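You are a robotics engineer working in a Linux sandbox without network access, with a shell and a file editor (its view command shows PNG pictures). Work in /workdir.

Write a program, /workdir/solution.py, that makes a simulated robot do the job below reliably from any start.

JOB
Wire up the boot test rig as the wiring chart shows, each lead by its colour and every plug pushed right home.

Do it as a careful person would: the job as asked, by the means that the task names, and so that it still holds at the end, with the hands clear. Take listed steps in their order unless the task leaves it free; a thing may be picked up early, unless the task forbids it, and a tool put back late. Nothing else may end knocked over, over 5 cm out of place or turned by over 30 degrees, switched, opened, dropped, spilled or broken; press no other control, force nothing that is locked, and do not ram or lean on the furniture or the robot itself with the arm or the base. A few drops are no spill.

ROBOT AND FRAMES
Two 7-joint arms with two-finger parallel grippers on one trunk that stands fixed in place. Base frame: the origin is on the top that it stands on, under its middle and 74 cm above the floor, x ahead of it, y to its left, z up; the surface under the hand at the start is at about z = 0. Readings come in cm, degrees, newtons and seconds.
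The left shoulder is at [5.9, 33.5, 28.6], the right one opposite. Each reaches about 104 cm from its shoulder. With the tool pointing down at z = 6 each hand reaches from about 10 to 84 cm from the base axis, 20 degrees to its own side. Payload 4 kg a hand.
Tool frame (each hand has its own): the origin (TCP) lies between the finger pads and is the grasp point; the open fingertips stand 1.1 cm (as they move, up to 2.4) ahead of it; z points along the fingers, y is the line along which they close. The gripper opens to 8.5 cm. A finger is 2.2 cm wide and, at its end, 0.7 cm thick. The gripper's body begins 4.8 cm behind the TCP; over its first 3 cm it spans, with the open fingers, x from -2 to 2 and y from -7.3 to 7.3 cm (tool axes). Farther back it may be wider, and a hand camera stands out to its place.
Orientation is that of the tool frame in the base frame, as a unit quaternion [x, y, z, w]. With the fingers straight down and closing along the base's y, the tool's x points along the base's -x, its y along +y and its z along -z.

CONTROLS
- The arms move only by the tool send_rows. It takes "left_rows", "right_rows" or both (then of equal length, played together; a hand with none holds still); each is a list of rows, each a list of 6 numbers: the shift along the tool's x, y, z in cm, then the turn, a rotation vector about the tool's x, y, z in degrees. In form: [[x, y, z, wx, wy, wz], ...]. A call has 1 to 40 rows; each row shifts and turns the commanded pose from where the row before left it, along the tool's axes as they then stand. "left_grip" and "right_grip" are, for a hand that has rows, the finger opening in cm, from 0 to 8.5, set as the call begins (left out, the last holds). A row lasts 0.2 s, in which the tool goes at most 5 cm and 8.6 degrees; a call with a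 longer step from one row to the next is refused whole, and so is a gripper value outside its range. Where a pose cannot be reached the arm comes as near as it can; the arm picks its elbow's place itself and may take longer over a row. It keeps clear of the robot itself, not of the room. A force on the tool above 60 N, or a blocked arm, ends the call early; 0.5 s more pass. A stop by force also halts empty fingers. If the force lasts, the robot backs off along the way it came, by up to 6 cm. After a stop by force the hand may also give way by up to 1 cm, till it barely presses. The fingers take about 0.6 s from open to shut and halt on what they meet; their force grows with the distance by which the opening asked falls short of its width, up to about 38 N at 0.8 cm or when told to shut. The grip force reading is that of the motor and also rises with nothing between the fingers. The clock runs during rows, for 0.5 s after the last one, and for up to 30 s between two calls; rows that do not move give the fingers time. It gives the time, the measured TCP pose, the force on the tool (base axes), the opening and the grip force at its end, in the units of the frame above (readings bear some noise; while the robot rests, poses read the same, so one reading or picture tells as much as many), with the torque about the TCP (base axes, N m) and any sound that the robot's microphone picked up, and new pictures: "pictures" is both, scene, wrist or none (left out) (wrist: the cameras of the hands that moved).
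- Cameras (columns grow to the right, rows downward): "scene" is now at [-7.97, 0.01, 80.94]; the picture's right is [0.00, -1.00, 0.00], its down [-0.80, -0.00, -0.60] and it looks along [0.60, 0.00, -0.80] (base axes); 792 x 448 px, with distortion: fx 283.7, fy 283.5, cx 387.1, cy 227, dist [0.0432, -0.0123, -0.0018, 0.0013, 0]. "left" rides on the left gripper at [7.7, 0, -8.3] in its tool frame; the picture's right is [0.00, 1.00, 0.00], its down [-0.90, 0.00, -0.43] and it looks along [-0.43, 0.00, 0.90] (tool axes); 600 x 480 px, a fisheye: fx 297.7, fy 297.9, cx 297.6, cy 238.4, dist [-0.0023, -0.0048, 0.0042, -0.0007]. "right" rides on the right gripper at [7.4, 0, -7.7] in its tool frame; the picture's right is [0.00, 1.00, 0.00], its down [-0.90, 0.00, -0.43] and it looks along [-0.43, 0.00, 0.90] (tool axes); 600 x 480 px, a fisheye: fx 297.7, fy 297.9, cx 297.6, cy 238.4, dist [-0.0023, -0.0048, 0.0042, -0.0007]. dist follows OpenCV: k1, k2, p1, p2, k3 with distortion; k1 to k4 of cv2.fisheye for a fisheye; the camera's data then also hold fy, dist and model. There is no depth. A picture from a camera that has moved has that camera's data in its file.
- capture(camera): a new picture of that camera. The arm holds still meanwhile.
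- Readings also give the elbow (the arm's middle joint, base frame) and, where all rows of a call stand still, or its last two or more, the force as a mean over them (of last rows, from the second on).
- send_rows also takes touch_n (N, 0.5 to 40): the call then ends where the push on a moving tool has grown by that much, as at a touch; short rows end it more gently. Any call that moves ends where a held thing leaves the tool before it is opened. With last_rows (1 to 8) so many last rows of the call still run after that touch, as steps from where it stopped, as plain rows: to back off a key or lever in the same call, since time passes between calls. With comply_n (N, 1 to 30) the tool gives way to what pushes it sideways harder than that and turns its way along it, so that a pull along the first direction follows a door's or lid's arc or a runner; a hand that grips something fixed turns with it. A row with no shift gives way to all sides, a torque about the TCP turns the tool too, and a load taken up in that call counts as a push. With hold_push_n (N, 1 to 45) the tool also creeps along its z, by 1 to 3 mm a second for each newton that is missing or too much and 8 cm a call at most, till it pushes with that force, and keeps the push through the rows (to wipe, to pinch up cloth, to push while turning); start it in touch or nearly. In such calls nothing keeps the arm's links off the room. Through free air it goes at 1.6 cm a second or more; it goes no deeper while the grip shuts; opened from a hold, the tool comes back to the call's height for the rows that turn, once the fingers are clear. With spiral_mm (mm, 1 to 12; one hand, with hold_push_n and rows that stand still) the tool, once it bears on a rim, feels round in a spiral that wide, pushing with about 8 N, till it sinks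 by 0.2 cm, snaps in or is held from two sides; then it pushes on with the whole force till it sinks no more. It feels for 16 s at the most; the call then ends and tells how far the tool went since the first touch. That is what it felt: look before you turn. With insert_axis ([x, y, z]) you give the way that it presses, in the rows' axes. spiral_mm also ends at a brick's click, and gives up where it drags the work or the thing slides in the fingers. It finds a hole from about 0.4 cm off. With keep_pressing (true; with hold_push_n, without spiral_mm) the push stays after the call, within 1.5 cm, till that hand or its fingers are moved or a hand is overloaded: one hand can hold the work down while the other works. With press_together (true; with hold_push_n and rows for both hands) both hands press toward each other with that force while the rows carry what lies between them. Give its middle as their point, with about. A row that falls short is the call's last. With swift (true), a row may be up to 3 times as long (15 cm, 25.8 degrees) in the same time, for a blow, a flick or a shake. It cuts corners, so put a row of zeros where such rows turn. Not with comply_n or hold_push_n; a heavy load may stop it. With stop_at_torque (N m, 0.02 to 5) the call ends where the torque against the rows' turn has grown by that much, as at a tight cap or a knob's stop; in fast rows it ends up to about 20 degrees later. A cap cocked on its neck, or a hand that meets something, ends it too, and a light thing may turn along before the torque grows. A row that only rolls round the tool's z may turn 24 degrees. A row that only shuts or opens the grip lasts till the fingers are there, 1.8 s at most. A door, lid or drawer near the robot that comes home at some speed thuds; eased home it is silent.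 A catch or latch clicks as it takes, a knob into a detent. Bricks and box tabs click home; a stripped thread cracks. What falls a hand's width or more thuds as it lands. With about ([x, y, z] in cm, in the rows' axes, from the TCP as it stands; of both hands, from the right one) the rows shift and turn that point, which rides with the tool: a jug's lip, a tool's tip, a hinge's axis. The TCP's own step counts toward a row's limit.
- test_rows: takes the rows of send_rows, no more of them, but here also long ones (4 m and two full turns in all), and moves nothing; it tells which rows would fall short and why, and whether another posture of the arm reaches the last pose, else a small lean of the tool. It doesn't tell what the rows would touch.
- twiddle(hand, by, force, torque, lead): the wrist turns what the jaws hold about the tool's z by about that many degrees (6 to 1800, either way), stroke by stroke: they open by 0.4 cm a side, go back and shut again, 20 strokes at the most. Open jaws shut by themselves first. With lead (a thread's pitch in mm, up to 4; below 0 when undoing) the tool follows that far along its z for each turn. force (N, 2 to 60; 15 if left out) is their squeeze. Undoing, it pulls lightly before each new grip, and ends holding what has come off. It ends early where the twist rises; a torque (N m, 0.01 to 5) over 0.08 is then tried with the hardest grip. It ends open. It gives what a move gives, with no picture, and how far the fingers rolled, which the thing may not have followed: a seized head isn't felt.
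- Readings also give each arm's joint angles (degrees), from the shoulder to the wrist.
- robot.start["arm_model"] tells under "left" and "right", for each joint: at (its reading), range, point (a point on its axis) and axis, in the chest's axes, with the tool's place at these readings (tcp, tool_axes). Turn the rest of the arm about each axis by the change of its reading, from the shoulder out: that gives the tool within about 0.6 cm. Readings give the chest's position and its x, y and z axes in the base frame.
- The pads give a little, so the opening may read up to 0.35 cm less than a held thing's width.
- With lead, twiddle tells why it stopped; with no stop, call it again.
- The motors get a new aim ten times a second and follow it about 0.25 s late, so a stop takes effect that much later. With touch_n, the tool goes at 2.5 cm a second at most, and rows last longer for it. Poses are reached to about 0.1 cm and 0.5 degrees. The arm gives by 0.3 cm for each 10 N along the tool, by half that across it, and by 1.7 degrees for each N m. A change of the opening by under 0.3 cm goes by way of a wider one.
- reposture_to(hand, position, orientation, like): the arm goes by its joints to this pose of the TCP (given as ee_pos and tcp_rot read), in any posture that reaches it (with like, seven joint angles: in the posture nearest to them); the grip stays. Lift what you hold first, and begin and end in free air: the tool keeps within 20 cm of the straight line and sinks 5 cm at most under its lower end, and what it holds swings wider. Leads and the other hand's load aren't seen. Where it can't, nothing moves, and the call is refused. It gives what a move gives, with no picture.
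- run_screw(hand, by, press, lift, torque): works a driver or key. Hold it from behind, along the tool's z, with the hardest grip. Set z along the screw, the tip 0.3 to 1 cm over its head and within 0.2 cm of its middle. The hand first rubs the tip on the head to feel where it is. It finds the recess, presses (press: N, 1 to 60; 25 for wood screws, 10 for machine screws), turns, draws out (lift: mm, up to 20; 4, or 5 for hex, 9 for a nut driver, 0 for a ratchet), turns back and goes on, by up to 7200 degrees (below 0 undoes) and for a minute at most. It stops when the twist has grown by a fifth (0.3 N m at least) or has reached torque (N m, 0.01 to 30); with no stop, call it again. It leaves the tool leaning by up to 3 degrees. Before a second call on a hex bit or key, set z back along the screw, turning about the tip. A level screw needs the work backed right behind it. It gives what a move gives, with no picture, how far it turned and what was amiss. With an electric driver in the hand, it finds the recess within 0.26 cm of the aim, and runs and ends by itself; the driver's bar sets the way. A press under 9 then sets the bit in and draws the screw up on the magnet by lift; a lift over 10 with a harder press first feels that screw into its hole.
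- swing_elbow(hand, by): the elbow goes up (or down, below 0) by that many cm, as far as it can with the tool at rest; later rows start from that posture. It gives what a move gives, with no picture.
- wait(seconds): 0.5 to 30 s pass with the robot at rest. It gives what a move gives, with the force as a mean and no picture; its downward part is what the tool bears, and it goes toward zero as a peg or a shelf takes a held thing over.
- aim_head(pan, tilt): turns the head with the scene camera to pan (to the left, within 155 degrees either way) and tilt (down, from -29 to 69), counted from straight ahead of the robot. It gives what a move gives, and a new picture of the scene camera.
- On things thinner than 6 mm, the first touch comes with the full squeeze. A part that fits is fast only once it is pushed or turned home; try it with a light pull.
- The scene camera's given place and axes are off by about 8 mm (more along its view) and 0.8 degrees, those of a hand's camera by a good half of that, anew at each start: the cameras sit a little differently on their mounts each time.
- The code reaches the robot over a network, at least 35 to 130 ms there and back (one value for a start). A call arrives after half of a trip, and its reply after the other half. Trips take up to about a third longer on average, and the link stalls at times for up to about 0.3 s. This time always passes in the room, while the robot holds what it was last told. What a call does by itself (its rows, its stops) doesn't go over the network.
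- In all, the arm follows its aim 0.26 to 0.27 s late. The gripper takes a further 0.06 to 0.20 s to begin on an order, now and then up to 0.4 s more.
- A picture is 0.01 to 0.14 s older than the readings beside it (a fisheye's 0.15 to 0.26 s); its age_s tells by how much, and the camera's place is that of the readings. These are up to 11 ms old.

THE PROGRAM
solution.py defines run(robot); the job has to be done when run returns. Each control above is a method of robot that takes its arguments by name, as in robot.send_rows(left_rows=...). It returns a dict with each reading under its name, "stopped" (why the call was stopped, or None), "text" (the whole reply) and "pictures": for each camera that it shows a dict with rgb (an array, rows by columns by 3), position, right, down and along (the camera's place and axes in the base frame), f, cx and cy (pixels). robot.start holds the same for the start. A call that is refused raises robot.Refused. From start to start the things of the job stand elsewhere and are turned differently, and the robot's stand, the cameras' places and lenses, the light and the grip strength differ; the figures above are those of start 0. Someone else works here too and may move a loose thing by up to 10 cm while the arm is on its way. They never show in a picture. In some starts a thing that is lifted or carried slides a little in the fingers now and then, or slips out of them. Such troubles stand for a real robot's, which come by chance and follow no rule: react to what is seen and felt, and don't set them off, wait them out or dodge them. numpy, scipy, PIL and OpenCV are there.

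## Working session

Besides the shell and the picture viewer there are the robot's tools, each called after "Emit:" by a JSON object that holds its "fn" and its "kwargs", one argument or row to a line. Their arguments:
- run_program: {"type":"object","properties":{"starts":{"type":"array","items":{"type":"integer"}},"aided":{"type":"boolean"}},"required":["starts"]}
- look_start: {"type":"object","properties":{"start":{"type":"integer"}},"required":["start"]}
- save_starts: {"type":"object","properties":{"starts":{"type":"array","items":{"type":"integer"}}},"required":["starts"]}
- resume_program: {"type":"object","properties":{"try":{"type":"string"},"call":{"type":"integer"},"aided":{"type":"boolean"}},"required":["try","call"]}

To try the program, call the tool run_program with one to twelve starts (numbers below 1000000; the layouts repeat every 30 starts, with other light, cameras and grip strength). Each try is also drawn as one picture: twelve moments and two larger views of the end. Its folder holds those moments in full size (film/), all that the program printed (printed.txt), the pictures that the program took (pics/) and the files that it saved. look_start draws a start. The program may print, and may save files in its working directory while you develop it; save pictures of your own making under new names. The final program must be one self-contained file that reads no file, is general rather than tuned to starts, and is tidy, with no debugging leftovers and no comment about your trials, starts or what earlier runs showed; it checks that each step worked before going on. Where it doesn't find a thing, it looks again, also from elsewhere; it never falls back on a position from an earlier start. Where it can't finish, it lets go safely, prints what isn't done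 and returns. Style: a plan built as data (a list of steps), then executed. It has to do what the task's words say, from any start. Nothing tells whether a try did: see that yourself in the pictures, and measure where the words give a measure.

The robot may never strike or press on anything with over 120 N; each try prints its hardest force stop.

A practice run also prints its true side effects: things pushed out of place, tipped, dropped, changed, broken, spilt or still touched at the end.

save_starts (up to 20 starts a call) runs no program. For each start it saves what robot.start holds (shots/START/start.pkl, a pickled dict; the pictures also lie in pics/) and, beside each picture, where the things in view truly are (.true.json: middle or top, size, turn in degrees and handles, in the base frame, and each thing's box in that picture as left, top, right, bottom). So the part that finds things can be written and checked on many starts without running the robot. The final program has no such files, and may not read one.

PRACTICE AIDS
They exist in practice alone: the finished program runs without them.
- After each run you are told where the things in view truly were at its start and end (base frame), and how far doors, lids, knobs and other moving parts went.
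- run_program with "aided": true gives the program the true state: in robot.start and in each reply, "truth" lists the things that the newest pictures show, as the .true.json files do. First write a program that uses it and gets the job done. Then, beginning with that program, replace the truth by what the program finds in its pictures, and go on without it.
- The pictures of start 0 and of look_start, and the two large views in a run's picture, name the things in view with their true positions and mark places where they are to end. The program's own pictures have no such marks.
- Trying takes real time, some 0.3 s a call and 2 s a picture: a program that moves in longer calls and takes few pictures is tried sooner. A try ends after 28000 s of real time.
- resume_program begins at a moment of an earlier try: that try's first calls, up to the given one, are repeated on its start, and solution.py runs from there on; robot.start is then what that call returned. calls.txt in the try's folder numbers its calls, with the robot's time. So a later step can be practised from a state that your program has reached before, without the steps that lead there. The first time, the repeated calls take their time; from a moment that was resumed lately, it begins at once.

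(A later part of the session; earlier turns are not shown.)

```bash
cd /workdir; cat src/e_job.py
```

```text
# ------------------------------------------------------------------------------------------------
# The job

Grasp = namedtuple('Grasp', 'hand tool way width')  # tool: its pose in the frame of what it holds
GRIP_BEHIND = 1.85  # from a plug's front to the middle of the pads
SPARE_OPENING = 1.0
CARRY_HEIGHT = 7.5
CLOSE_LOOK_HEIGHT = 11.5
LEANS = (8, 5, 11, 2, 14, -1, 17, -4)  # fingers near upright get the deepest hold on a flat plug
ROLLS = (0, 12, -12)  # a twisted cable may keep a flat plug tipped to either side
SHIFT_LEANS = (0, 8, -8, 16, -16, 24, -24)
SURVEY_VIEWS = ((0, 0, 25, 0), (-3, -22, 12, -15), (-6, 22, 25, 10), (-12, 0, 8, 18), (-17, 0, 18, -10))


def tool_on(height, behind, lean, yaw=0.0):
    """The tool's pose in the frame of a thing that it holds with the fingertips on the bench."""
    turn = fingers_down(yaw, lean)
    lowest = PAD_HALF_WIDTH * abs(np.sin(np.radians(lean))) - height / 2
    return Pose(-behind * AHEAD - (TIP + lowest / np.cos(np.radians(lean))) * turn[:, 2], turn)


def rolled(pose, width, roll):
    """A tool pose with its fingertips on the bench, tipped sideways so that only one of them is."""
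    pivot = Pose(pose.apply(UP * TIP) + UP * 0.4, turned(pose.yaw + 180))
    rise = (width / 2 + FINGER_THICKNESS) * abs(np.sin(np.radians(roll)))
    return pivot @ Pose(UP * rise, turned(roll=roll)) @ pivot.inverse() @ pose


class Job:
    def __init__(self, robot):
        self.robot = robot
        readings = dict(robot.start)
        self.hands = [Hand(robot, side, readings) for side in ('left', 'right')]
        self.feet = [np.zeros(3)] + [hand.shoulder * (1, 1, 0) for hand in self.hands]
        self.working = None
        self.rig = None
        self.last_seen = {}  # for a socket, the pose of the plug that belongs in it
        self.seated = set()
        self.tries, self.hindered = Counter(), Counter()  # per socket
        self.tried_holds = []  # where leads have been taken to shift them

    # ---- room

    def take_turn(self, hand):
        if self.working not in (None, hand):
            self.working.park()
        self.working = hand
        return hand

    def make_room(self):
        for hand in sorted(self.hands, key=lambda hand: -hand.outward * hand.pose.place[1]):
            hand.park()

    def clear_hands(self):
        self.take_turn(None)

    def seat(self, name):
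        return self.rig @ Pose(socket_spot(name))

    def taken_seats(self, names=SOCKETS):
        return [self.seat(name) for name in names if name in self.seated]

    def clearance(self, points):
        """The least distance from points to the boxes and the plugs in them."""
        points = self.rig.inverse().apply(points)
        blocks = [((0, box.right, 0), (box.depth, box.left, box.height)) for box in BOXES.values()]
        blocks += [socket_spot(name) + [(-4.5, -0.8, -0.8), (0, 0.8, 0.6)] for name in self.seated]
        return min(np.linalg.norm(np.clip(points, low, high) - points, axis=1).min() for low, high in blocks)

    def grasps(self, tool, way, width):
        """The grasps, with their slack, by which a held thing can go through these poses."""
        poses = [pose @ tool for pose in way]
        slacks = [(hand.slack(poses, self.rig.place[1] + BENCH_RIGHT), hand) for hand in self.hands]
        found = [(slack, Grasp(hand, tool, poses, width)) for slack, hand in slacks if slack > 0]
        body = hand_points(width + SPARE_OPENING) if found else None
        return found if found and all(self.clearance(pose.apply(body)) > 0.3 for pose in poses) else []

    def manages(self, hand, tool, way, width):
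        return any(grasp.hand is hand for _, grasp in self.grasps(tool, way, width))

    def choose(self, grasps):
        """The first of these grasps that the robot confirms it can carry out."""
        for grasp in islice(grasps, 8):
            hand = self.take_turn(grasp.hand)
            if hand.reaches([hand.lifted(grasp.way[0], TRAVEL_HEIGHT), *grasp.way]):
                return grasp
        return None

    # ---- looking

    def survey(self):
        """Finds the rig and the hand cameras' mounts."""
        heads = ((0, 58), (0, 48), (-15, 62), (15, 62))
        roughs = (rough_rig(View(self.robot.aim_head(pan=pan, tilt=tilt)['pictures']['scene'])) for pan, tilt in heads)
        rough = next(filter(None, roughs), None)
        if rough is None:
            raise Setback('the rig is nowhere to be seen')
        pictures = []
        for hand in self.hands:
            self.take_turn(hand)
            for across, yaw, lean, roll in SURVEY_VIEWS:
                pose = Pose((rough.place[0] - 5, across * hand.outward, 13),
                            fingers_down(yaw * hand.outward, lean, roll * hand.outward))
                if hand.reaches([pose]):
                    hand.move(pose)
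                    pictures.append((hand.side, hand.picture()))
        rig, mounts, agreeing = calibrate(pictures, rough)
        if min(agreeing.values()) < 10:
            raise Setback('too few sockets showed clearly')
        self.rig = rig
        for hand in self.hands:
            hand.mount = mounts[hand.side]

    def look(self, hand):
        view = View(hand.picture(), hand.mount)
        fingers = hand.pose.apply(hand_points(hand.read('grip_width'), fingers_only=True))
        return TopView(view, self.rig, fingers, self.feet)

    def overview(self, y, back=0.0, lean=-20):
        """Looks down on the bench in front of the rig, about this y."""
        y = float(np.clip(y, max(-40, self.rig.place[1] + BENCH_RIGHT + 24), 40))
        hand = self.take_turn(max(self.hands, key=lambda hand: y * hand.outward + 28 * (hand is self.working)))
        turn = fingers_down(np.clip(y * hand.outward - 20, 0, 20) * hand.outward, lean)
        pose = Pose((self.rig.place[0] - 1 - back, y, 17 + max(0, back)), turn)
        raised = hand.lifted(hand.pose, TRAVEL_HEIGHT)
        if not hand.reaches([raised, pose]):
            hand.park()
            raised = hand.pose
        hand.move(raised, pose, pace=4.8, grip=2.6)
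        return self.look(hand)

    def loose_plugs(self, top, colour):
        """The loose plugs of a lead that a view shows, by the socket that each belongs in."""
        names = [name for name in CHART[colour] if name not in self.seated]
        kinds = [SOCKETS[name].kind for name in names]
        found = top.loose_plugs(colour, set(kinds), self.taken_seats())[:len(names)]

        def merit(pairs):
            plugs = [(fits[SOCKETS[name].kind], self.seat(name)) for name, fits in pairs]
            return sum(plug.score - 2e-5 * plug.pose.distance(seat) ** 2 for plug, seat in plugs)

        pairs = max((list(zip(order, found)) for order in permutations(names)), key=merit)
        plugs = {name: fits[SOCKETS[name].kind] for name, fits in pairs}
        self.last_seen.update({name: plug.pose for name, plug in plugs.items()})
        return plugs

    def scan(self):
        """Notes where the leads lie."""
        sightings = {colour: [] for colour in CHART}
        for across in (-28, -3, 22):
            top = self.overview(self.rig.place[1] + across)
            for colour in CHART:
                sightings[colour].append(self.loose_plugs(top, colour))
        for found in sightings.values():
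            best = max(found, key=lambda plugs: sum(plug.score for plug in plugs.values()))
            self.last_seen.update({name: plug.pose for name, plug in best.items()})

    def find(self, name):
        """A view that shows the plug for a socket, and that plug, whether loose or half in."""
        colour, seat = LEAD_OF[name], self.seat(name)
        y = 0.7 * self.last_seen.get(name, seat).place[1] + 0.3 * seat.place[1]
        tops = []
        for aside, back in ((0, 0), (8, -4), (-8, 5), (24, 3), (-24, 3), (-8, -4)):
            tops.append(self.overview(y + aside + 3 * (self.tries[name] % 3 - 1), back))
            loose = self.loose_plugs(tops[-1], colour).get(name)
            stuck = self.tries[name] > 1 and tops[-1].plug_in(colour, SOCKETS[name].kind, seat)
            if stuck and not (loose and loose.score > stuck.score + 0.15):
                return tops[-1], stuck
            if loose:
                return tops[-1], loose
        return tops[0], None

    def crowding(self, top, colour, places, width):
        """For each of these grip places on a lead, whether a lead or the unseen is in the fingers' way."""
        reach = width / 2 + 0.3 + FINGER_THICKNESS
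        flat = patch((-1.3, 1.3), (-reach, reach))
        points = np.array([place.apply(flat) for place in places])
        crowded = top.read(top.visible, points).mean(-1) < 0.7
        hanging = points + np.interp(self.rig.place[0] - points[..., :1], (4, 15), (SOCKET_HEIGHT - 0.5, 0)) * UP
        for other, names in CHART.items():
            solid = top.solid(other).astype(np.float32)
            if other == colour:
                crowded |= top.read(solid, points) @ (abs(flat[:, 1]) > width / 2 + 0.6) > 3
            else:
                for level in [points, hanging] if self.taken_seats(names) else [points]:
                    crowded |= top.read(solid, level).sum(-1) > 3
        return crowded

    # ---- taking hold and letting go

    def take(self, hand, pose, width, roll=0):
        """Closes on a thing with the fingertips on the bench; False if they can't get down there.

        The fingers narrow just above the bench, so that they come down inside any cable nearby.
        Where they catch on the thing's own edge, a nudge from both sides centres it. A tipped plug
        is met with the hand rolled alike, held lightly and set flat before it is squeezed.
        """
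        entry = rolled(pose, width, roll)
        above = entry.shifted(UP * 1.4)
        hand.move(pose.shifted(UP * 6), above, pace=2.0, grip=width + SPARE_OPENING)
        hand.settle(above, 0.2)
        hand.feel(entry.shifted(UP * 0.4), 3, 0.25)
        for openings in ([width + 0.3], [width, width + 0.35]):
            for opening in openings:
                hand.grip(opening)
            hand.feel(entry.shifted(-UP * 0.4), 4, 0.15)
            if hand.pose.place[2] - entry.place[2] < 0.14:
                if roll:
                    hand.grip(width - 0.15)
                    hand.go([entry.toward(pose, 0.5), pose, pose.shifted(-UP * 0.3)], 0.15, touch_n=20)
                self.squeeze(hand, width)
                return True
        self.let_go(hand, width)
        return False

    def squeeze(self, hand, width):
        """Shuts the fingers; a plug that rolls on edge between them reads narrow and lifts the hand."""
        height = hand.pose.place[2]
        felt = hand.grip(0)
        least, most = (width - 0.105, width + 0.14) if width > CABLE_WIDTH else (0.05, width + 0.35)
        if not least < felt < most or hand.pose.place[2] - height > 0.13:
            self.let_go(hand, max(felt, width))
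            raise PoorHold(f"the fingers didn't get a square hold (they closed to {felt} cm)")

    def let_go(self, hand, width):
        hand.grip(width + SPARE_OPENING)
        hand.go([hand.pose.shifted(UP * 8 - AHEAD * 0.6)], 2.0)

    def put_down(self, hand, width):
        if not hand.feel(hand.pose.shifted(UP * (TIP + 0.9 - hand.pose.place[2])), 8, 1.0):
            hand.feel(hand.pose.shifted(-UP * 1.0), 3, 0.2)
        self.let_go(hand, width)

    # ---- plugging in

    def way_to_socket(self, kind, pose, name):
        """The poses through which a plug goes from the bench into its socket."""
        seat, pin = self.seat(name), SHAPES[kind].pin
        from_face = -self.rig.inverse().apply(pose.apply(AHEAD * pin))[0]
        lifted = pose.shifted(UP * (CARRY_HEIGHT - pose.place[2]) - AHEAD * max(0.0, 4 - from_face))
        ready = seat @ Pose(-AHEAD * (pin + 0.4))
        above = ready.shifted(UP * (CARRY_HEIGHT - SOCKET_HEIGHT) - AHEAD * 0.4)
        return [pose, pose.toward(lifted, 0.5), lifted, lifted.toward(above, 0.5), above, ready, seat]

    def plugging_grasps(self, kind, pose, name):
        """The grasps that take a plug from this pose right into its socket, best first."""
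        shape, way = SHAPES[kind], self.way_to_socket(kind, pose, name)
        if min(self.clearance(step.apply(rod(shape.pin, 0, 1, 1, 0.2))) for step in way[1:3]) < 0.2:
            return []
        rated = [(rank / 3 + max(0, 3 - slack) + (grasp.hand is not self.working), grasp)
                 for rank, lean in enumerate(LEANS)
                 for slack, grasp in self.grasps(tool_on(shape.height, GRIP_BEHIND, lean), way, shape.width)]
        return [grasp for _, grasp in sorted(rated, key=lambda entry: entry[0])]

    def connect(self, name):
        """Takes the plug for a socket there, or first to a place from where that can be done."""
        self.tries[name] += 1
        top, plug = self.find(name)
        if plug is None:
            self.shift(top, name, self.last_seen.get(name, self.seat(name)), by_cable=True)
            raise Setback('its plug is nowhere to be seen')
        if plug.pose.place[2] > SOCKET_HEIGHT / 2:
            return self.push_again(top, plug, name)
        grasp = self.choose(self.plugging_grasps(plug.kind, plug.pose, name))
        if grasp is None:
            self.shift(top, name, plug.pose, by_cable=False)
            raise Setback('its plug lay out of reach')
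        picked = self.pick_up(grasp, plug, name)
        if picked is None:
            self.hindered[name] += 1
            self.shift(top, name, plug.pose, by_cable=True)
            raise Setback("the fingers couldn't get at its plug")
        self.plug_up(grasp.hand, name, top, *picked)

    def pick_up(self, grasp, plug, name):
        """Grips a plug; returns a close view from before and the plug's pose in the tool frame, or None."""
        hand, colour, width = grasp.hand, LEAD_OF[name], grasp.width
        for roll in (0, 0) if plug.kind == 'banana' else ROLLS:
            if roll and not self.manages(hand, Pose(), [rolled(grasp.way[0], width, roll)], width):
                continue
            close, pose = self.look_closely(grasp, colour, plug)
            if self.hindered[name] < 2 and self.crowding(close, colour, [pose @ Pose(-GRIP_BEHIND * AHEAD)], width)[0]:
                return None
            try:
                if not self.take(hand, pose @ grasp.tool, width, roll):
                    return None
                return close, Pose((hand.pose.inverse() @ pose).place * (1, 0, 1), grasp.tool.turn.T)
            except PoorHold as setback:
                print(f'Grip the plug for {name}: {setback}')
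        return None

    def look_closely(self, grasp, colour, plug):
        """A view from right over a plug, and the plug's pose in it."""
        hand = grasp.hand
        hand.move(*(hand.lifted(grasp.way[0], height) for height in (TRAVEL_HEIGHT, CLOSE_LOOK_HEIGHT)),
                  grip=grasp.width + SPARE_OPENING)
        close = self.look(hand)
        for fits in close.loose_plugs(colour, [plug.kind], self.taken_seats()):
            pose = fits[plug.kind].pose
            if pose.distance(plug.pose) < 1.2 and pose.angle(plug.pose) < 12:
                return close, pose
        raise Setback("its plug wasn't where it had been seen")

    def plug_up(self, hand, name, top, close, held):
        """Carries the held plug to its socket, first drawing it back if a lead lies across its pin."""
        kind, pose = SOCKETS[name].kind, hand.pose @ held
        shape, way = SHAPES[kind], self.way_to_socket(kind, pose, name)
        if self.crowding(close, LEAD_OF[name], [pose @ Pose(0.8 * AHEAD)], shape.width)[0]:
            detour = [pose] + self.way_to_socket(kind, pose @ Pose((-shape.pin - 0.8, 0, 0.3)), name)
            way = detour if self.manages(hand, held.inverse(), detour, shape.width) else way
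        try:
            hand.move(*(step @ held.inverse() for step in way[1:-1]), pace=2.0, touch_n=10)
            hand.settle(way[-2] @ held.inverse(), 0.1)
            self.push_home(hand, held, name, was_in=False)
        except Setback:
            self.lay_aside(top, hand, held, name)
            raise

    def push_home(self, hand, held, name, was_in):
        """Pushes the held plug in until it snaps, tries it with a light pull and lets go."""
        seat, width = self.seat(name), SHAPES[SOCKETS[name].kind].width
        inward = seat.turn[:, 0]
        reply = hand.send([STILL] * 2, hold_push_n=25, spiral_mm=5, insert_axis=(inward @ hand.pose.turn).tolist())
        gap = -(seat.inverse() @ hand.pose @ held).place[0]
        if hand.read('grip_width') < width - 0.3:
            raise Setback('its plug slipped out of the fingers')
        if 'snap' not in str(reply.get('heard')) and not (was_in and gap < 0.2):
            raise Setback("its plug didn't snap in")
        if not hand.feel(hand.pose.shifted(-inward * 0.6), 3, 0.05):
            raise Setback("its plug didn't hold against a light pull")
        self.seated.add(name)
        self.let_go(hand, width)

    def lay_aside(self, top, hand, held, name):
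        """After a mishap, lays the plug down where it can lie flat, if the fingers still hold it."""
        kind, seat, width = SOCKETS[name].kind, self.seat(name), hand.read('grip_width')
        if width > 0.5:
            if seat.distance(hand.pose @ held) < 4:
                hand.feel(hand.pose.shifted(-AHEAD * 2.5), 30, 0.5)
            for place in islice(self.clear_places(top, name, seat.shifted(-AHEAD * 8)), 30):
                way = self.way_to_socket(kind, place, name)[4::-1]
                if self.manages(hand, held.inverse(), way, width):
                    hand.go([step @ held.inverse() for step in way[:-1]], 2.0, touch_n=10)
                    break
            self.put_down(hand, width)
        self.last_seen[name] = hand.pose @ held

    def push_again(self, top, plug, name):
        """Grips a plug that sticks in its socket and pushes it home."""
        shape = SHAPES[plug.kind]
        way = [plug.pose, self.seat(name)]
        grasp = self.choose(grasp for lean in LEANS
                            for _, grasp in self.grasps(tool_on(1.4, GRIP_BEHIND + 0.2, lean), way, shape.width))
        if grasp is None:
            raise Setback("its plug can't be reached in the socket")
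        hand, pose = grasp.hand, grasp.way[0]
        hand.move(hand.lifted(pose, TRAVEL_HEIGHT), pose.shifted(UP * 2), pace=2.0, grip=shape.width + SPARE_OPENING)
        hand.move(pose, pace=0.4, touch_n=3)
        self.squeeze(hand, shape.width)
        held = hand.pose.inverse() @ plug.pose
        try:
            self.push_home(hand, held, name, was_in=True)
        except Setback:
            self.lay_aside(top, hand, held, name)
            raise

    # ---- moving a lead to where it can be worked on

    def clear_places(self, top, name, pose):
        """Places from where a plug could go right into its socket: first near, free and roomy ones."""
        colour, kind, seat = LEAD_OF[name], SOCKETS[name].kind, self.seat(name)
        places = [Pose((*seat.apply((x, y, 0))[:2], SHAPES[kind].height / 2), turned(pose.yaw * share))
                  for x in range(-18, -3, 2) for y in range(-24, 25, 2) for share in (0, 0.5, 1)]
        places = [place for place in places if place.distance(pose) > 3.5
                  and all(place.distance(anchor) < 24 for anchor in self.taken_seats(CHART[colour]))]
        costs = np.array([place.distance(pose) + abs(place.yaw) / 20 for place in places])
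        for behind, width, cost in ((GRIP_BEHIND, 4.0, 15), (4.5, 1.0, 8), (7.0, 1.0, 4)):
            costs += cost * self.crowding(top, colour, [place @ Pose(-behind * AHEAD) for place in places], width)
        tight = []
        for place in (places[index] for index in np.argsort(costs)):
            if self.plugging_grasps(kind, place, name):
                if all(self.plugging_grasps(kind, place.shifted(by), name) for by in (AHEAD, -AHEAD, LEFT, -LEFT)):
                    yield place
                else:
                    tight.append(place)
        yield from tight

    def shifting_grasps(self, top, name, pose, by_cable):
        """The grasps that bring a plug to a better place or, failing that, half of the way."""
        colour, shape = LEAD_OF[name], SHAPES[SOCKETS[name].kind]
        cable = [spot for spot in top.cable_poses(colour)
                 if all(spot.distance(anchor) > 12 for anchor in self.taken_seats(CHART[colour]))]
        holds = [] if by_cable else [(pose @ Pose(-GRIP_BEHIND * AHEAD), shape.width, shape.height)]
        holds += [(spot, CABLE_WIDTH, CABLE_WIDTH) for spot in sorted(cable, key=Pose(pose.apply(-4 * AHEAD)).distance)]

        def drawback(choice):
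            part, (spot, width, _) = choice
            tried = sum(np.linalg.norm((spot.place - place)[:2]) < 0.8 for place in self.tried_holds)
            return 2 * tried + 3 * self.crowding(top, colour, [spot], width + 0.4)[0] - part

        places = list(islice(self.clear_places(top, name, pose), 30))
        for part, (spot, width, height) in sorted(product((1.0, 0.5), holds[:18]), key=drawback):
            tools = [tool_on(height, 0, lean, yaw) for lean in SHIFT_LEANS for yaw in (0, 180)]
            tools = [tool for tool in tools if self.grasps(tool, [spot], width)]
            lift = UP * (0.8 if width == CABLE_WIDTH else 2.0)
            for place in places:
                lying = Pose((*pose.place[:2], place.place[2]), turned(pose.yaw))
                end = lying.toward(place, part) @ lying.inverse() @ spot
                way = [spot, spot.shifted(lift), spot.toward(end, 0.5).shifted(lift), end.shifted(lift), end]
                found = [entry for tool in tools for entry in self.grasps(tool, way, width)]
                if found:
                    yield next((grasp for slack, grasp in found if slack > 1.5), found[0][1])

    def shift(self, top, name, pose, by_cable):
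        """Moves a plug to a better place, held by its body or else drawn along by its cable."""
        grasp = self.choose(self.shifting_grasps(top, name, pose, by_cable))
        if grasp is None:
            raise Setback("its plug can't be got at")
        hand, width = grasp.hand, grasp.width
        self.tried_holds.append((grasp.way[0] @ grasp.tool.inverse()).place)
        hand.move(hand.lifted(grasp.way[0], TRAVEL_HEIGHT))
        if self.take(hand, grasp.way[0], width):
            hand.go(grasp.way[1:-1], 2.0, touch_n=6)
            self.put_down(hand, width)

    # ---- checking and ordering

    def shows_home(self, top, name):
        seat = self.seat(name)
        plug = abs(seat.place[1] - top.eye[1]) < 12 and top.plug_in(LEAD_OF[name], SOCKETS[name].kind, seat)
        return bool(plug) and plug.pose.distance(seat) < 0.35

    def inspect(self):
        """Looks at every seated plug; one that has come out, or partly out, counts as loose again."""
        doubtful = set(self.seated)
        for name in SOCKETS:
            for aside in (-7, 0, 5):
                if name in doubtful:
                    top = self.overview(self.seat(name).place[1] + aside, back=-4, lean=-5)
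                    doubtful = {other for other in doubtful if not self.shows_home(top, other)}
        self.seated -= doubtful

    def steady(self):
        """After a setback, opens the working hand and lifts it clear."""
        if self.working:
            self.working.grip(max(2.6, self.working.read('grip_width')))
            self.working.go([self.working.lifted(self.working.pose, CLOSE_LOOK_HEIGHT)], 2.0)

    def socket_order(self):
        """The open sockets, in an order in which a plugged lead seldom hangs over a loose plug."""
        lying = {name: self.rig.inverse().apply(self.last_seen.get(name, self.seat(name)).apply(-GRIP_BEHIND * AHEAD))
                 for name in SOCKETS if name not in self.seated}

        def hindrance(first, later):
            left, right = (SOCKETS[name].y for name in CHART[first])
            corners = np.array([(0, left), (-10, left), (-15, (left + right) / 2), (-10, right), (0, right)])
            loop = np.linspace(corners[:-1], corners[1:], 12).reshape(-1, 2)
            return sum(max(0.0, 1 - np.linalg.norm(loop - lying[name][:2], axis=1).min() / 5) ** 2
                       for name in CHART[later] if name in lying)

        def cost(order):
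            travel = np.abs(np.diff([20] + [SOCKETS[CHART[colour][0]].y for colour in order])).sum()
            return sum(hindrance(*pair) for pair in combinations(order, 2)) + 1e-3 * travel

        names = []
        for colour in min(permutations(CHART), key=cost):
            ends = [name for name in CHART[colour] if name in lying]
            lies_left = sum(lying[name][1] - SOCKETS[name].y for name in ends) > 0
            names += ends[::-1] if lies_left else ends
        return names


# ------------------------------------------------------------------------------------------------
# The plan

Step = namedtuple('Step', 'title action arguments tries')
ROUNDS = 3


def carry_out(job, plan):
    """Does the steps in turn, each until it works or its tries are used up; tells whether all worked."""
    worked = 0
    for step in plan:
        for _ in range(step.tries):
            try:
                step.action(*step.arguments)
                worked += 1
                break
            except (Setback, job.robot.Refused) as setback:
                print(f'{step.title}: {setback}')
                job.steady()
    return worked == len(plan)


def run(robot):
    job = Job(robot)
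    preparation = [Step('Make room', job.make_room, (), 2), Step('Find the rig', job.survey, (), 3)]
    carry_out(job, preparation)
    if job.rig:
        carry_out(job, [Step('Find the leads', job.scan, (), 2)])
        for _ in range(ROUNDS):
            wiring = [Step(f'Plug {LEAD_OF[name]} into {name}', job.connect, (name,), 5) for name in job.socket_order()]
            if wiring:
                carry_out(job, wiring + [Step('Look the plugs over', job.inspect, (), 2)])
    carry_out(job, [Step('Clear the hands', job.clear_hands, (), 2)])
    undone = [f'{LEAD_OF[name]} in {name}' for name in SOCKETS if name not in job.seated]
    print('Not done: ' + ', '.join(undone) if undone else 'All eight plugs are home.')
```

```bash
cd /workdir; cat src/a_model.py src/d_hand.py
```

```text
"""Wires the boot test rig as its chart shows.

The head camera finds the rig roughly. Each hand camera then pictures the sockets from several
sides, which gives the rig's exact place and the camera's true seat on its mount. Each plug is
found on the bench by its colour and shape, gripped from above, pushed into its socket until it
snaps, tugged lightly and let go. Last, all plugs are looked over and any that isn't home is redone.

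Lengths are in cm, angles in degrees, forces in newtons. A pose is a place and a rotation matrix in
the base frame. A plug's own frame lies in the middle of its body's front face, x along the pin.
"""
from collections import Counter, namedtuple
from itertools import combinations, islice, permutations, product

import cv2
import numpy as np
from scipy.ndimage import map_coordinates
from scipy.optimize import least_squares
from scipy.spatial.transform import Rotation

# ------------------------------------------------------------------------------------------------
# The equipment. The rig's frame lies on the bench under the tester's + socket, x into the boxes.

Shape = namedtuple('Shape', 'length width height corner pin')
SHAPES = {
    'banana': Shape(length=2.8, width=1.2, height=1.2, corner=0.6, pin=1.6),
    'wide': Shape(length=2.68, width=1.6, height=0.9, corner=0.2, pin=0.9),
    'slim': Shape(length=2.65, width=1.3, height=0.8, corner=0.2, pin=0.7),
}
SLEEVE_LENGTH, SLEEVE_WIDTH, CABLE_WIDTH = 0.85, 0.6, 0.4

Box = namedtuple('Box', 'right left height depth paint')
BOXES = {
    'supply': Box(12.6, 25.2, 10.9, 10.0, (200, 195, 175)),
    'tester': Box(-9.3, 7.3, 8.0, 10.0, (75, 80, 90)),
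    'meter': Box(-24.3, -14.6, 9.2, 7.0, (160, 130, 30)),
    'charger': Box(-37.8, -30.0, 8.0, 8.8, (150, 152, 145)),
}
Socket = namedtuple('Socket', 'box y kind ring')
RED_RING, BLACK_RING = (170, 45, 40), (41, 41, 44)
SOCKETS = {
    'supply -': Socket('supply', 21.4, 'banana', BLACK_RING),
    'supply +': Socket('supply', 16.6, 'banana', RED_RING),
    'tester -': Socket('tester', 4.5, 'banana', BLACK_RING),
    'tester +': Socket('tester', 0.0, 'banana', RED_RING),
    'tester USB': Socket('tester', -6.0, 'slim', None),
    'meter OUT': Socket('meter', -17.1, 'wide', None),
    'meter IN': Socket('meter', -21.9, 'slim', None),
    'charger 5V': Socket('charger', -34.0, 'wide', None),
}
SOCKET_HEIGHT = 5.0
BENCH_LEFT, BENCH_RIGHT = 55.0, -65.0  # a wall rises from the right edge

# The wiring chart: each lead's colour and the sockets that it joins, the left one first.
CHART = {
    'black': ('supply -', 'tester -'),
    'red': ('supply +', 'tester +'),
    'blue': ('tester USB', 'meter OUT'),
    'white': ('meter IN', 'charger 5V'),
}
LEAD_OF = {name: colour for colour, names in CHART.items() for name in names}

AHEAD, LEFT, UP = np.eye(3)


class Setback(Exception):
    """A step didn't work out."""


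class PoorHold(Setback):
    """The fingers closed, but not squarely on what they were meant to hold."""


# ------------------------------------------------------------------------------------------------
# Poses and cameras

class Pose:
    def __init__(self, place=(0, 0, 0), turn=None):
        self.place = np.array(place, float)
        self.turn = np.eye(3) if turn is None else np.array(turn, float)

    def __matmul__(self, other):
        return Pose(self.apply(other.place), self.turn @ other.turn)

    def apply(self, points):
        return np.asarray(points, float) @ self.turn.T + self.place

    def inverse(self):
        return Pose(-self.turn.T @ self.place, self.turn.T)

    def shifted(self, by):
        return Pose(self.place + by, self.turn)

    def toward(self, other, part):
        swing = Rotation.from_matrix(self.turn.T @ other.turn).as_rotvec()
        return Pose(self.place + part * (other.place - self.place),
                    self.turn @ Rotation.from_rotvec(part * swing).as_matrix())

    def distance(self, other):
        return float(np.linalg.norm(self.place - other.place))

    def angle(self, other):
        return float(np.degrees(Rotation.from_matrix(self.turn.T @ other.turn).magnitude()))

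    @property
    def yaw(self):
        return float(np.degrees(np.arctan2(self.turn[1, 0], self.turn[0, 0])))


def turned(yaw=0.0, rise=0.0, roll=0.0):
    """The rotation that turns x to the left by yaw, lifts it by rise and rolls about it."""
    return Rotation.from_euler('ZYX', [yaw, -rise, roll], degrees=True).as_matrix()


def fingers_down(yaw=0.0, lean=0.0, roll=0.0):
    """A tool orientation: fingers down, their tips ahead of the wrist by the angle lean."""
    return turned(yaw, lean, roll) @ np.diag([-1.0, 1.0, -1.0])


def nudge(values):
    """The pose for three shifts and a rotation vector."""
    return Pose(values[:3], Rotation.from_rotvec(values[3:], degrees=True).as_matrix())


class View:
    """A picture with its camera; mount is the camera's true pose relative to the stated one."""

    def __init__(self, picture, mount=None):
        self.picture = picture
        self.rgb = picture['rgb']
        axes = np.array([picture['right'], picture['down'], picture['along']], float).T
        self.stated = Pose(picture['position'], Rotation.from_matrix(axes).as_matrix())
        self.camera = self.stated @ (mount or Pose())
        self.focal = np.array([picture['f'], picture.get('fy', picture['f'])], float)
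        self.middle = np.array([picture['cx'], picture['cy']], float)
        self.dist = np.array(picture['dist'], float)
        self.fisheye = picture['model'] == 'fisheye'

    def project(self, points, camera=None):
        x, y, z = np.moveaxis((camera or self.camera).inverse().apply(points), -1, 0)
        k = self.dist
        if self.fisheye:
            radius = np.hypot(x, y) + 1e-9
            t = np.minimum(np.arctan2(radius, z), 1.5)
            t2 = t * t
            gain = t * (1 + t2 * (k[0] + t2 * (k[1] + t2 * (k[2] + t2 * k[3])))) / radius
            flat = x * gain, y * gain
        else:
            x, y = x / np.maximum(z, 1e-3), y / np.maximum(z, 1e-3)
            r2 = np.minimum(x * x + y * y, 3.0)
            gain = 1 + r2 * (k[0] + r2 * (k[1] + r2 * k[4]))
            flat = (x * gain + 2 * k[2] * x * y + k[3] * (r2 + 2 * x * x),
                    y * gain + 2 * k[3] * x * y + k[2] * (r2 + 2 * y * y))
        return np.stack(flat, -1) * self.focal + self.middle

    def shows(self, pixels, margin=0):
        """Which pixels lie in the picture, and for a fisheye within its lit circle."""
        rows, columns = self.rgb.shape[:2]
        inside = np.all((pixels >= margin) & (pixels <= [columns - 1 - margin, rows - 1 - margin]), -1)
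        if self.fisheye:
            inside &= np.linalg.norm(pixels - self.middle, axis=-1) < 1.06 * self.focal[0] - margin
        return inside

    def sample(self, pixels, image=None):
        pixels = pixels.astype(np.float32)
        image = self.rgb if image is None else image
        return cv2.remap(image, pixels[..., 0], pixels[..., 1], cv2.INTER_LINEAR).astype(np.float32)


def grid(corner, across, down, columns, rows):
    return (np.asarray(corner, float) + np.arange(columns)[None, :, None] * across
            + np.arange(rows)[:, None, None] * down)


# ------------------------------------------------------------------------------------------------
# The hands

TIP = 2.36  # from the TCP to the tips of nearly shut fingers
PAD_HALF_WIDTH, FINGER_THICKNESS = 1.1, 0.8
TRAVEL_HEIGHT = 16.5  # the fingers pass over the boxes
REST_POSTURE = [-7.0, 13.0, -14.0, 53.0, 10.0, 104.0, 146.0]
SHORTEST_SPAN, LONGEST_SPAN = 25.5, 72.0  # from the shoulder to the wrist
STILL = [0.0] * 6


def hand_points(opening, fingers_only=False):
    """Points all over the hand and its camera, in the tool frame."""
    def part(*levels):
        return np.array([(side * x, y, z) for x, ys, z in levels for y in ys for side in (-1, 1)])

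    inner = opening / 2
    parts = [part((1.15, (inner, inner + FINGER_THICKNESS), TIP), (1.15, (inner, inner + 1.3), -1.2)),
             part((1.4, (inner, inner + 2.4), -1.0), (1.4, (2.0, 6.6), -5.0), (1.4, (2.0, 7.0), -7.0)),
             part((2.0, (inner, inner + 1.8), -1.8), (2.0, (0.4, 2.4), -6.0))]
    parts += [corners * (1, -1, 1) for corners in parts]
    if not fingers_only:
        parts += [part((2.0, (-4.0, 4.0), -4.8), (3.0, (-7.3, 7.3), -7.8), (4.5, (-4.5, 4.5), -12.0)),
                  part((2.8, (-4.5, 4.5), -6.0), (2.8, (-4.5, 4.5), -12.0)) + 7.7 * AHEAD]
    shares = np.linspace(0, 0.5, 4)[:, None, None, None]
    return np.concatenate([(shares * corners[:, None] + (1 - shares) * corners[None]).reshape(-1, 3)
                           for corners in parts])


def row_between(before, after):
    step = before.inverse() @ after
    return [*step.place.tolist(), *Rotation.from_matrix(step.turn).as_rotvec(degrees=True).tolist()]


class Hand:
    """One arm; readings is the newest reply, shared by both."""

    def __init__(self, robot, side, readings):
        self.robot, self.side, self.readings = robot, side, readings
        self.outward = 1.0 if side == 'left' else -1.0
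        self.rest = Pose((50, 35 * self.outward, 53), fingers_down(30 * self.outward, 15))
        self.mount = None
        model = robot.start['arm_model'][side]
        chest = Pose(readings['chest position'], np.transpose(readings['chest axes']))
        self.shoulder = chest.apply(model['point'][1])
        self.wrist = -UP * np.linalg.norm(np.subtract(model['tcp'], model['point'][5]))

    def read(self, name):
        return self.readings[f'{self.side}_{name}']

    @property
    def pose(self):
        return Pose(self.read('ee_pos'), Rotation.from_quat(self.read('tcp_rot')).as_matrix())

    def slack(self, poses, wall):
        """Roughly how many cm the arm keeps from its limits on the way through these poses.

        A hand turned or tilted inward of its arm makes the elbow swing out, on the right toward the wall.
        """
        wrists = np.array([pose.apply(self.wrist) for pose in poses])
        arms = np.linspace(wrists, np.append(wrists[1:], wrists[-1:], 0), 5) - self.shoulder
        spans = np.linalg.norm(arms, axis=-1)
        headings = (np.array([pose.yaw - 180 for pose in poses]) * self.outward + 90) % 360 - 90
        inward = np.degrees(np.arctan2(arms[0, :, 1] * self.outward, arms[0, :, 0])) - headings
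        tilt = max(np.degrees(pose.turn[1, 2]) for pose in poses)
        elbow = self.shoulder[1] + 0.4 * arms[0, :, 1].min() - 0.5 * max(0.0, inward.max() + 8) - max(0.0, tilt)
        other_arm = np.linalg.norm((wrists - self.shoulder * (1, -1, 1))[:, :2], axis=1)
        return min(spans.min() - SHORTEST_SPAN, LONGEST_SPAN - spans.max(), other_arm.min() - 19.5,
                   (42 - inward.max()) / 4, 170 - headings.max(), 170 - np.ptp(headings),
                   elbow - wall - 9 if self.outward < 0 else 9)

    def lifted(self, pose, height):
        """The pose at this height at least, drawn toward the shoulder if the arm is too short for it."""
        pose = pose.shifted(UP * max(0.0, height - pose.place[2]))
        arm = pose.apply(self.wrist) - self.shoulder
        share = np.sqrt((LONGEST_SPAN - 0.5) ** 2 - arm[2] ** 2) / np.linalg.norm(arm[:2])
        return pose.shifted(arm * (1, 1, 0) * min(0.0, share - 1))

    def reaches(self, poses):
        rows = [row_between(*pair) for pair in zip([self.pose, *poses], poses)]
        return 'fall short' not in self.robot.test_rows(**{f'{self.side}_rows': rows})['text']

    def send(self, rows, grip=None, **options):
        options[f'{self.side}_rows'] = rows
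        if grip is not None:
            options[f'{self.side}_grip'] = float(grip)
        reply = self.robot.send_rows(**options)
        self.readings.update(reply)
        return reply

    def go(self, poses, pace, grip=None, **options):
        """Heads through the poses at pace cm a row; returns why it was stopped, if it was."""
        way = [self.pose]
        for pose in poses:
            start = way[-1]
            count = int(np.ceil(max(start.distance(pose) / pace, start.angle(pose) / 7.0, 0.5)))
            way += [start.toward(pose, (i + 1) / count) for i in range(count)]
        rows = [row_between(*pair) for pair in zip(way, way[1:])]
        for first in range(0, len(rows), 40):
            stopped = self.send(rows[first:first + 40], grip, **options)['stopped']
            if stopped:
                return stopped
        return None

    def move(self, *poses, pace=4.0, **options):
        """Goes through the poses in free air."""
        stopped = self.go(poses, pace, **options)
        if stopped:
            raise Setback(f'the {self.side} arm was {stopped}')
        if self.pose.distance(poses[-1]) > 1.5 or self.pose.angle(poses[-1]) > 4:
            raise Setback(f'the {self.side} arm fell short of its aim')

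    def settle(self, pose, within):
        """Takes out what a move left of the way to a pose."""
        for _ in range(3):
            if self.pose.distance(pose) > within:
                self.move(self.pose.toward(pose, 0.8))

    def feel(self, pose, force, pace):
        """Creeps toward a pose until the push on the tool has grown by force; tells whether it did."""
        return bool(self.go([pose], pace, touch_n=force))

    def grip(self, opening):
        self.send([STILL], opening)
        return self.read('grip_width')

    def picture(self):
        return self.send([STILL], pictures='wrist')['pictures'][self.side]

    def park(self):
        """Rises out of the other arm's way and takes a posture that leaves every joint room."""
        here = self.pose
        across = np.clip(here.place[1] * self.outward, 0, 33) * self.outward
        self.go([self.lifted(here, TRAVEL_HEIGHT), Pose((42, across, 40), here.turn)], 4.8, grip=3.0)
        try:
            self.readings.update(self.robot.reposture_to(
                hand=self.side, position=self.rest.place.tolist(), like=REST_POSTURE,
                orientation=Rotation.from_matrix(self.rest.turn).as_quat().tolist()))
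        except self.robot.Refused:
            self.move(self.rest)
```

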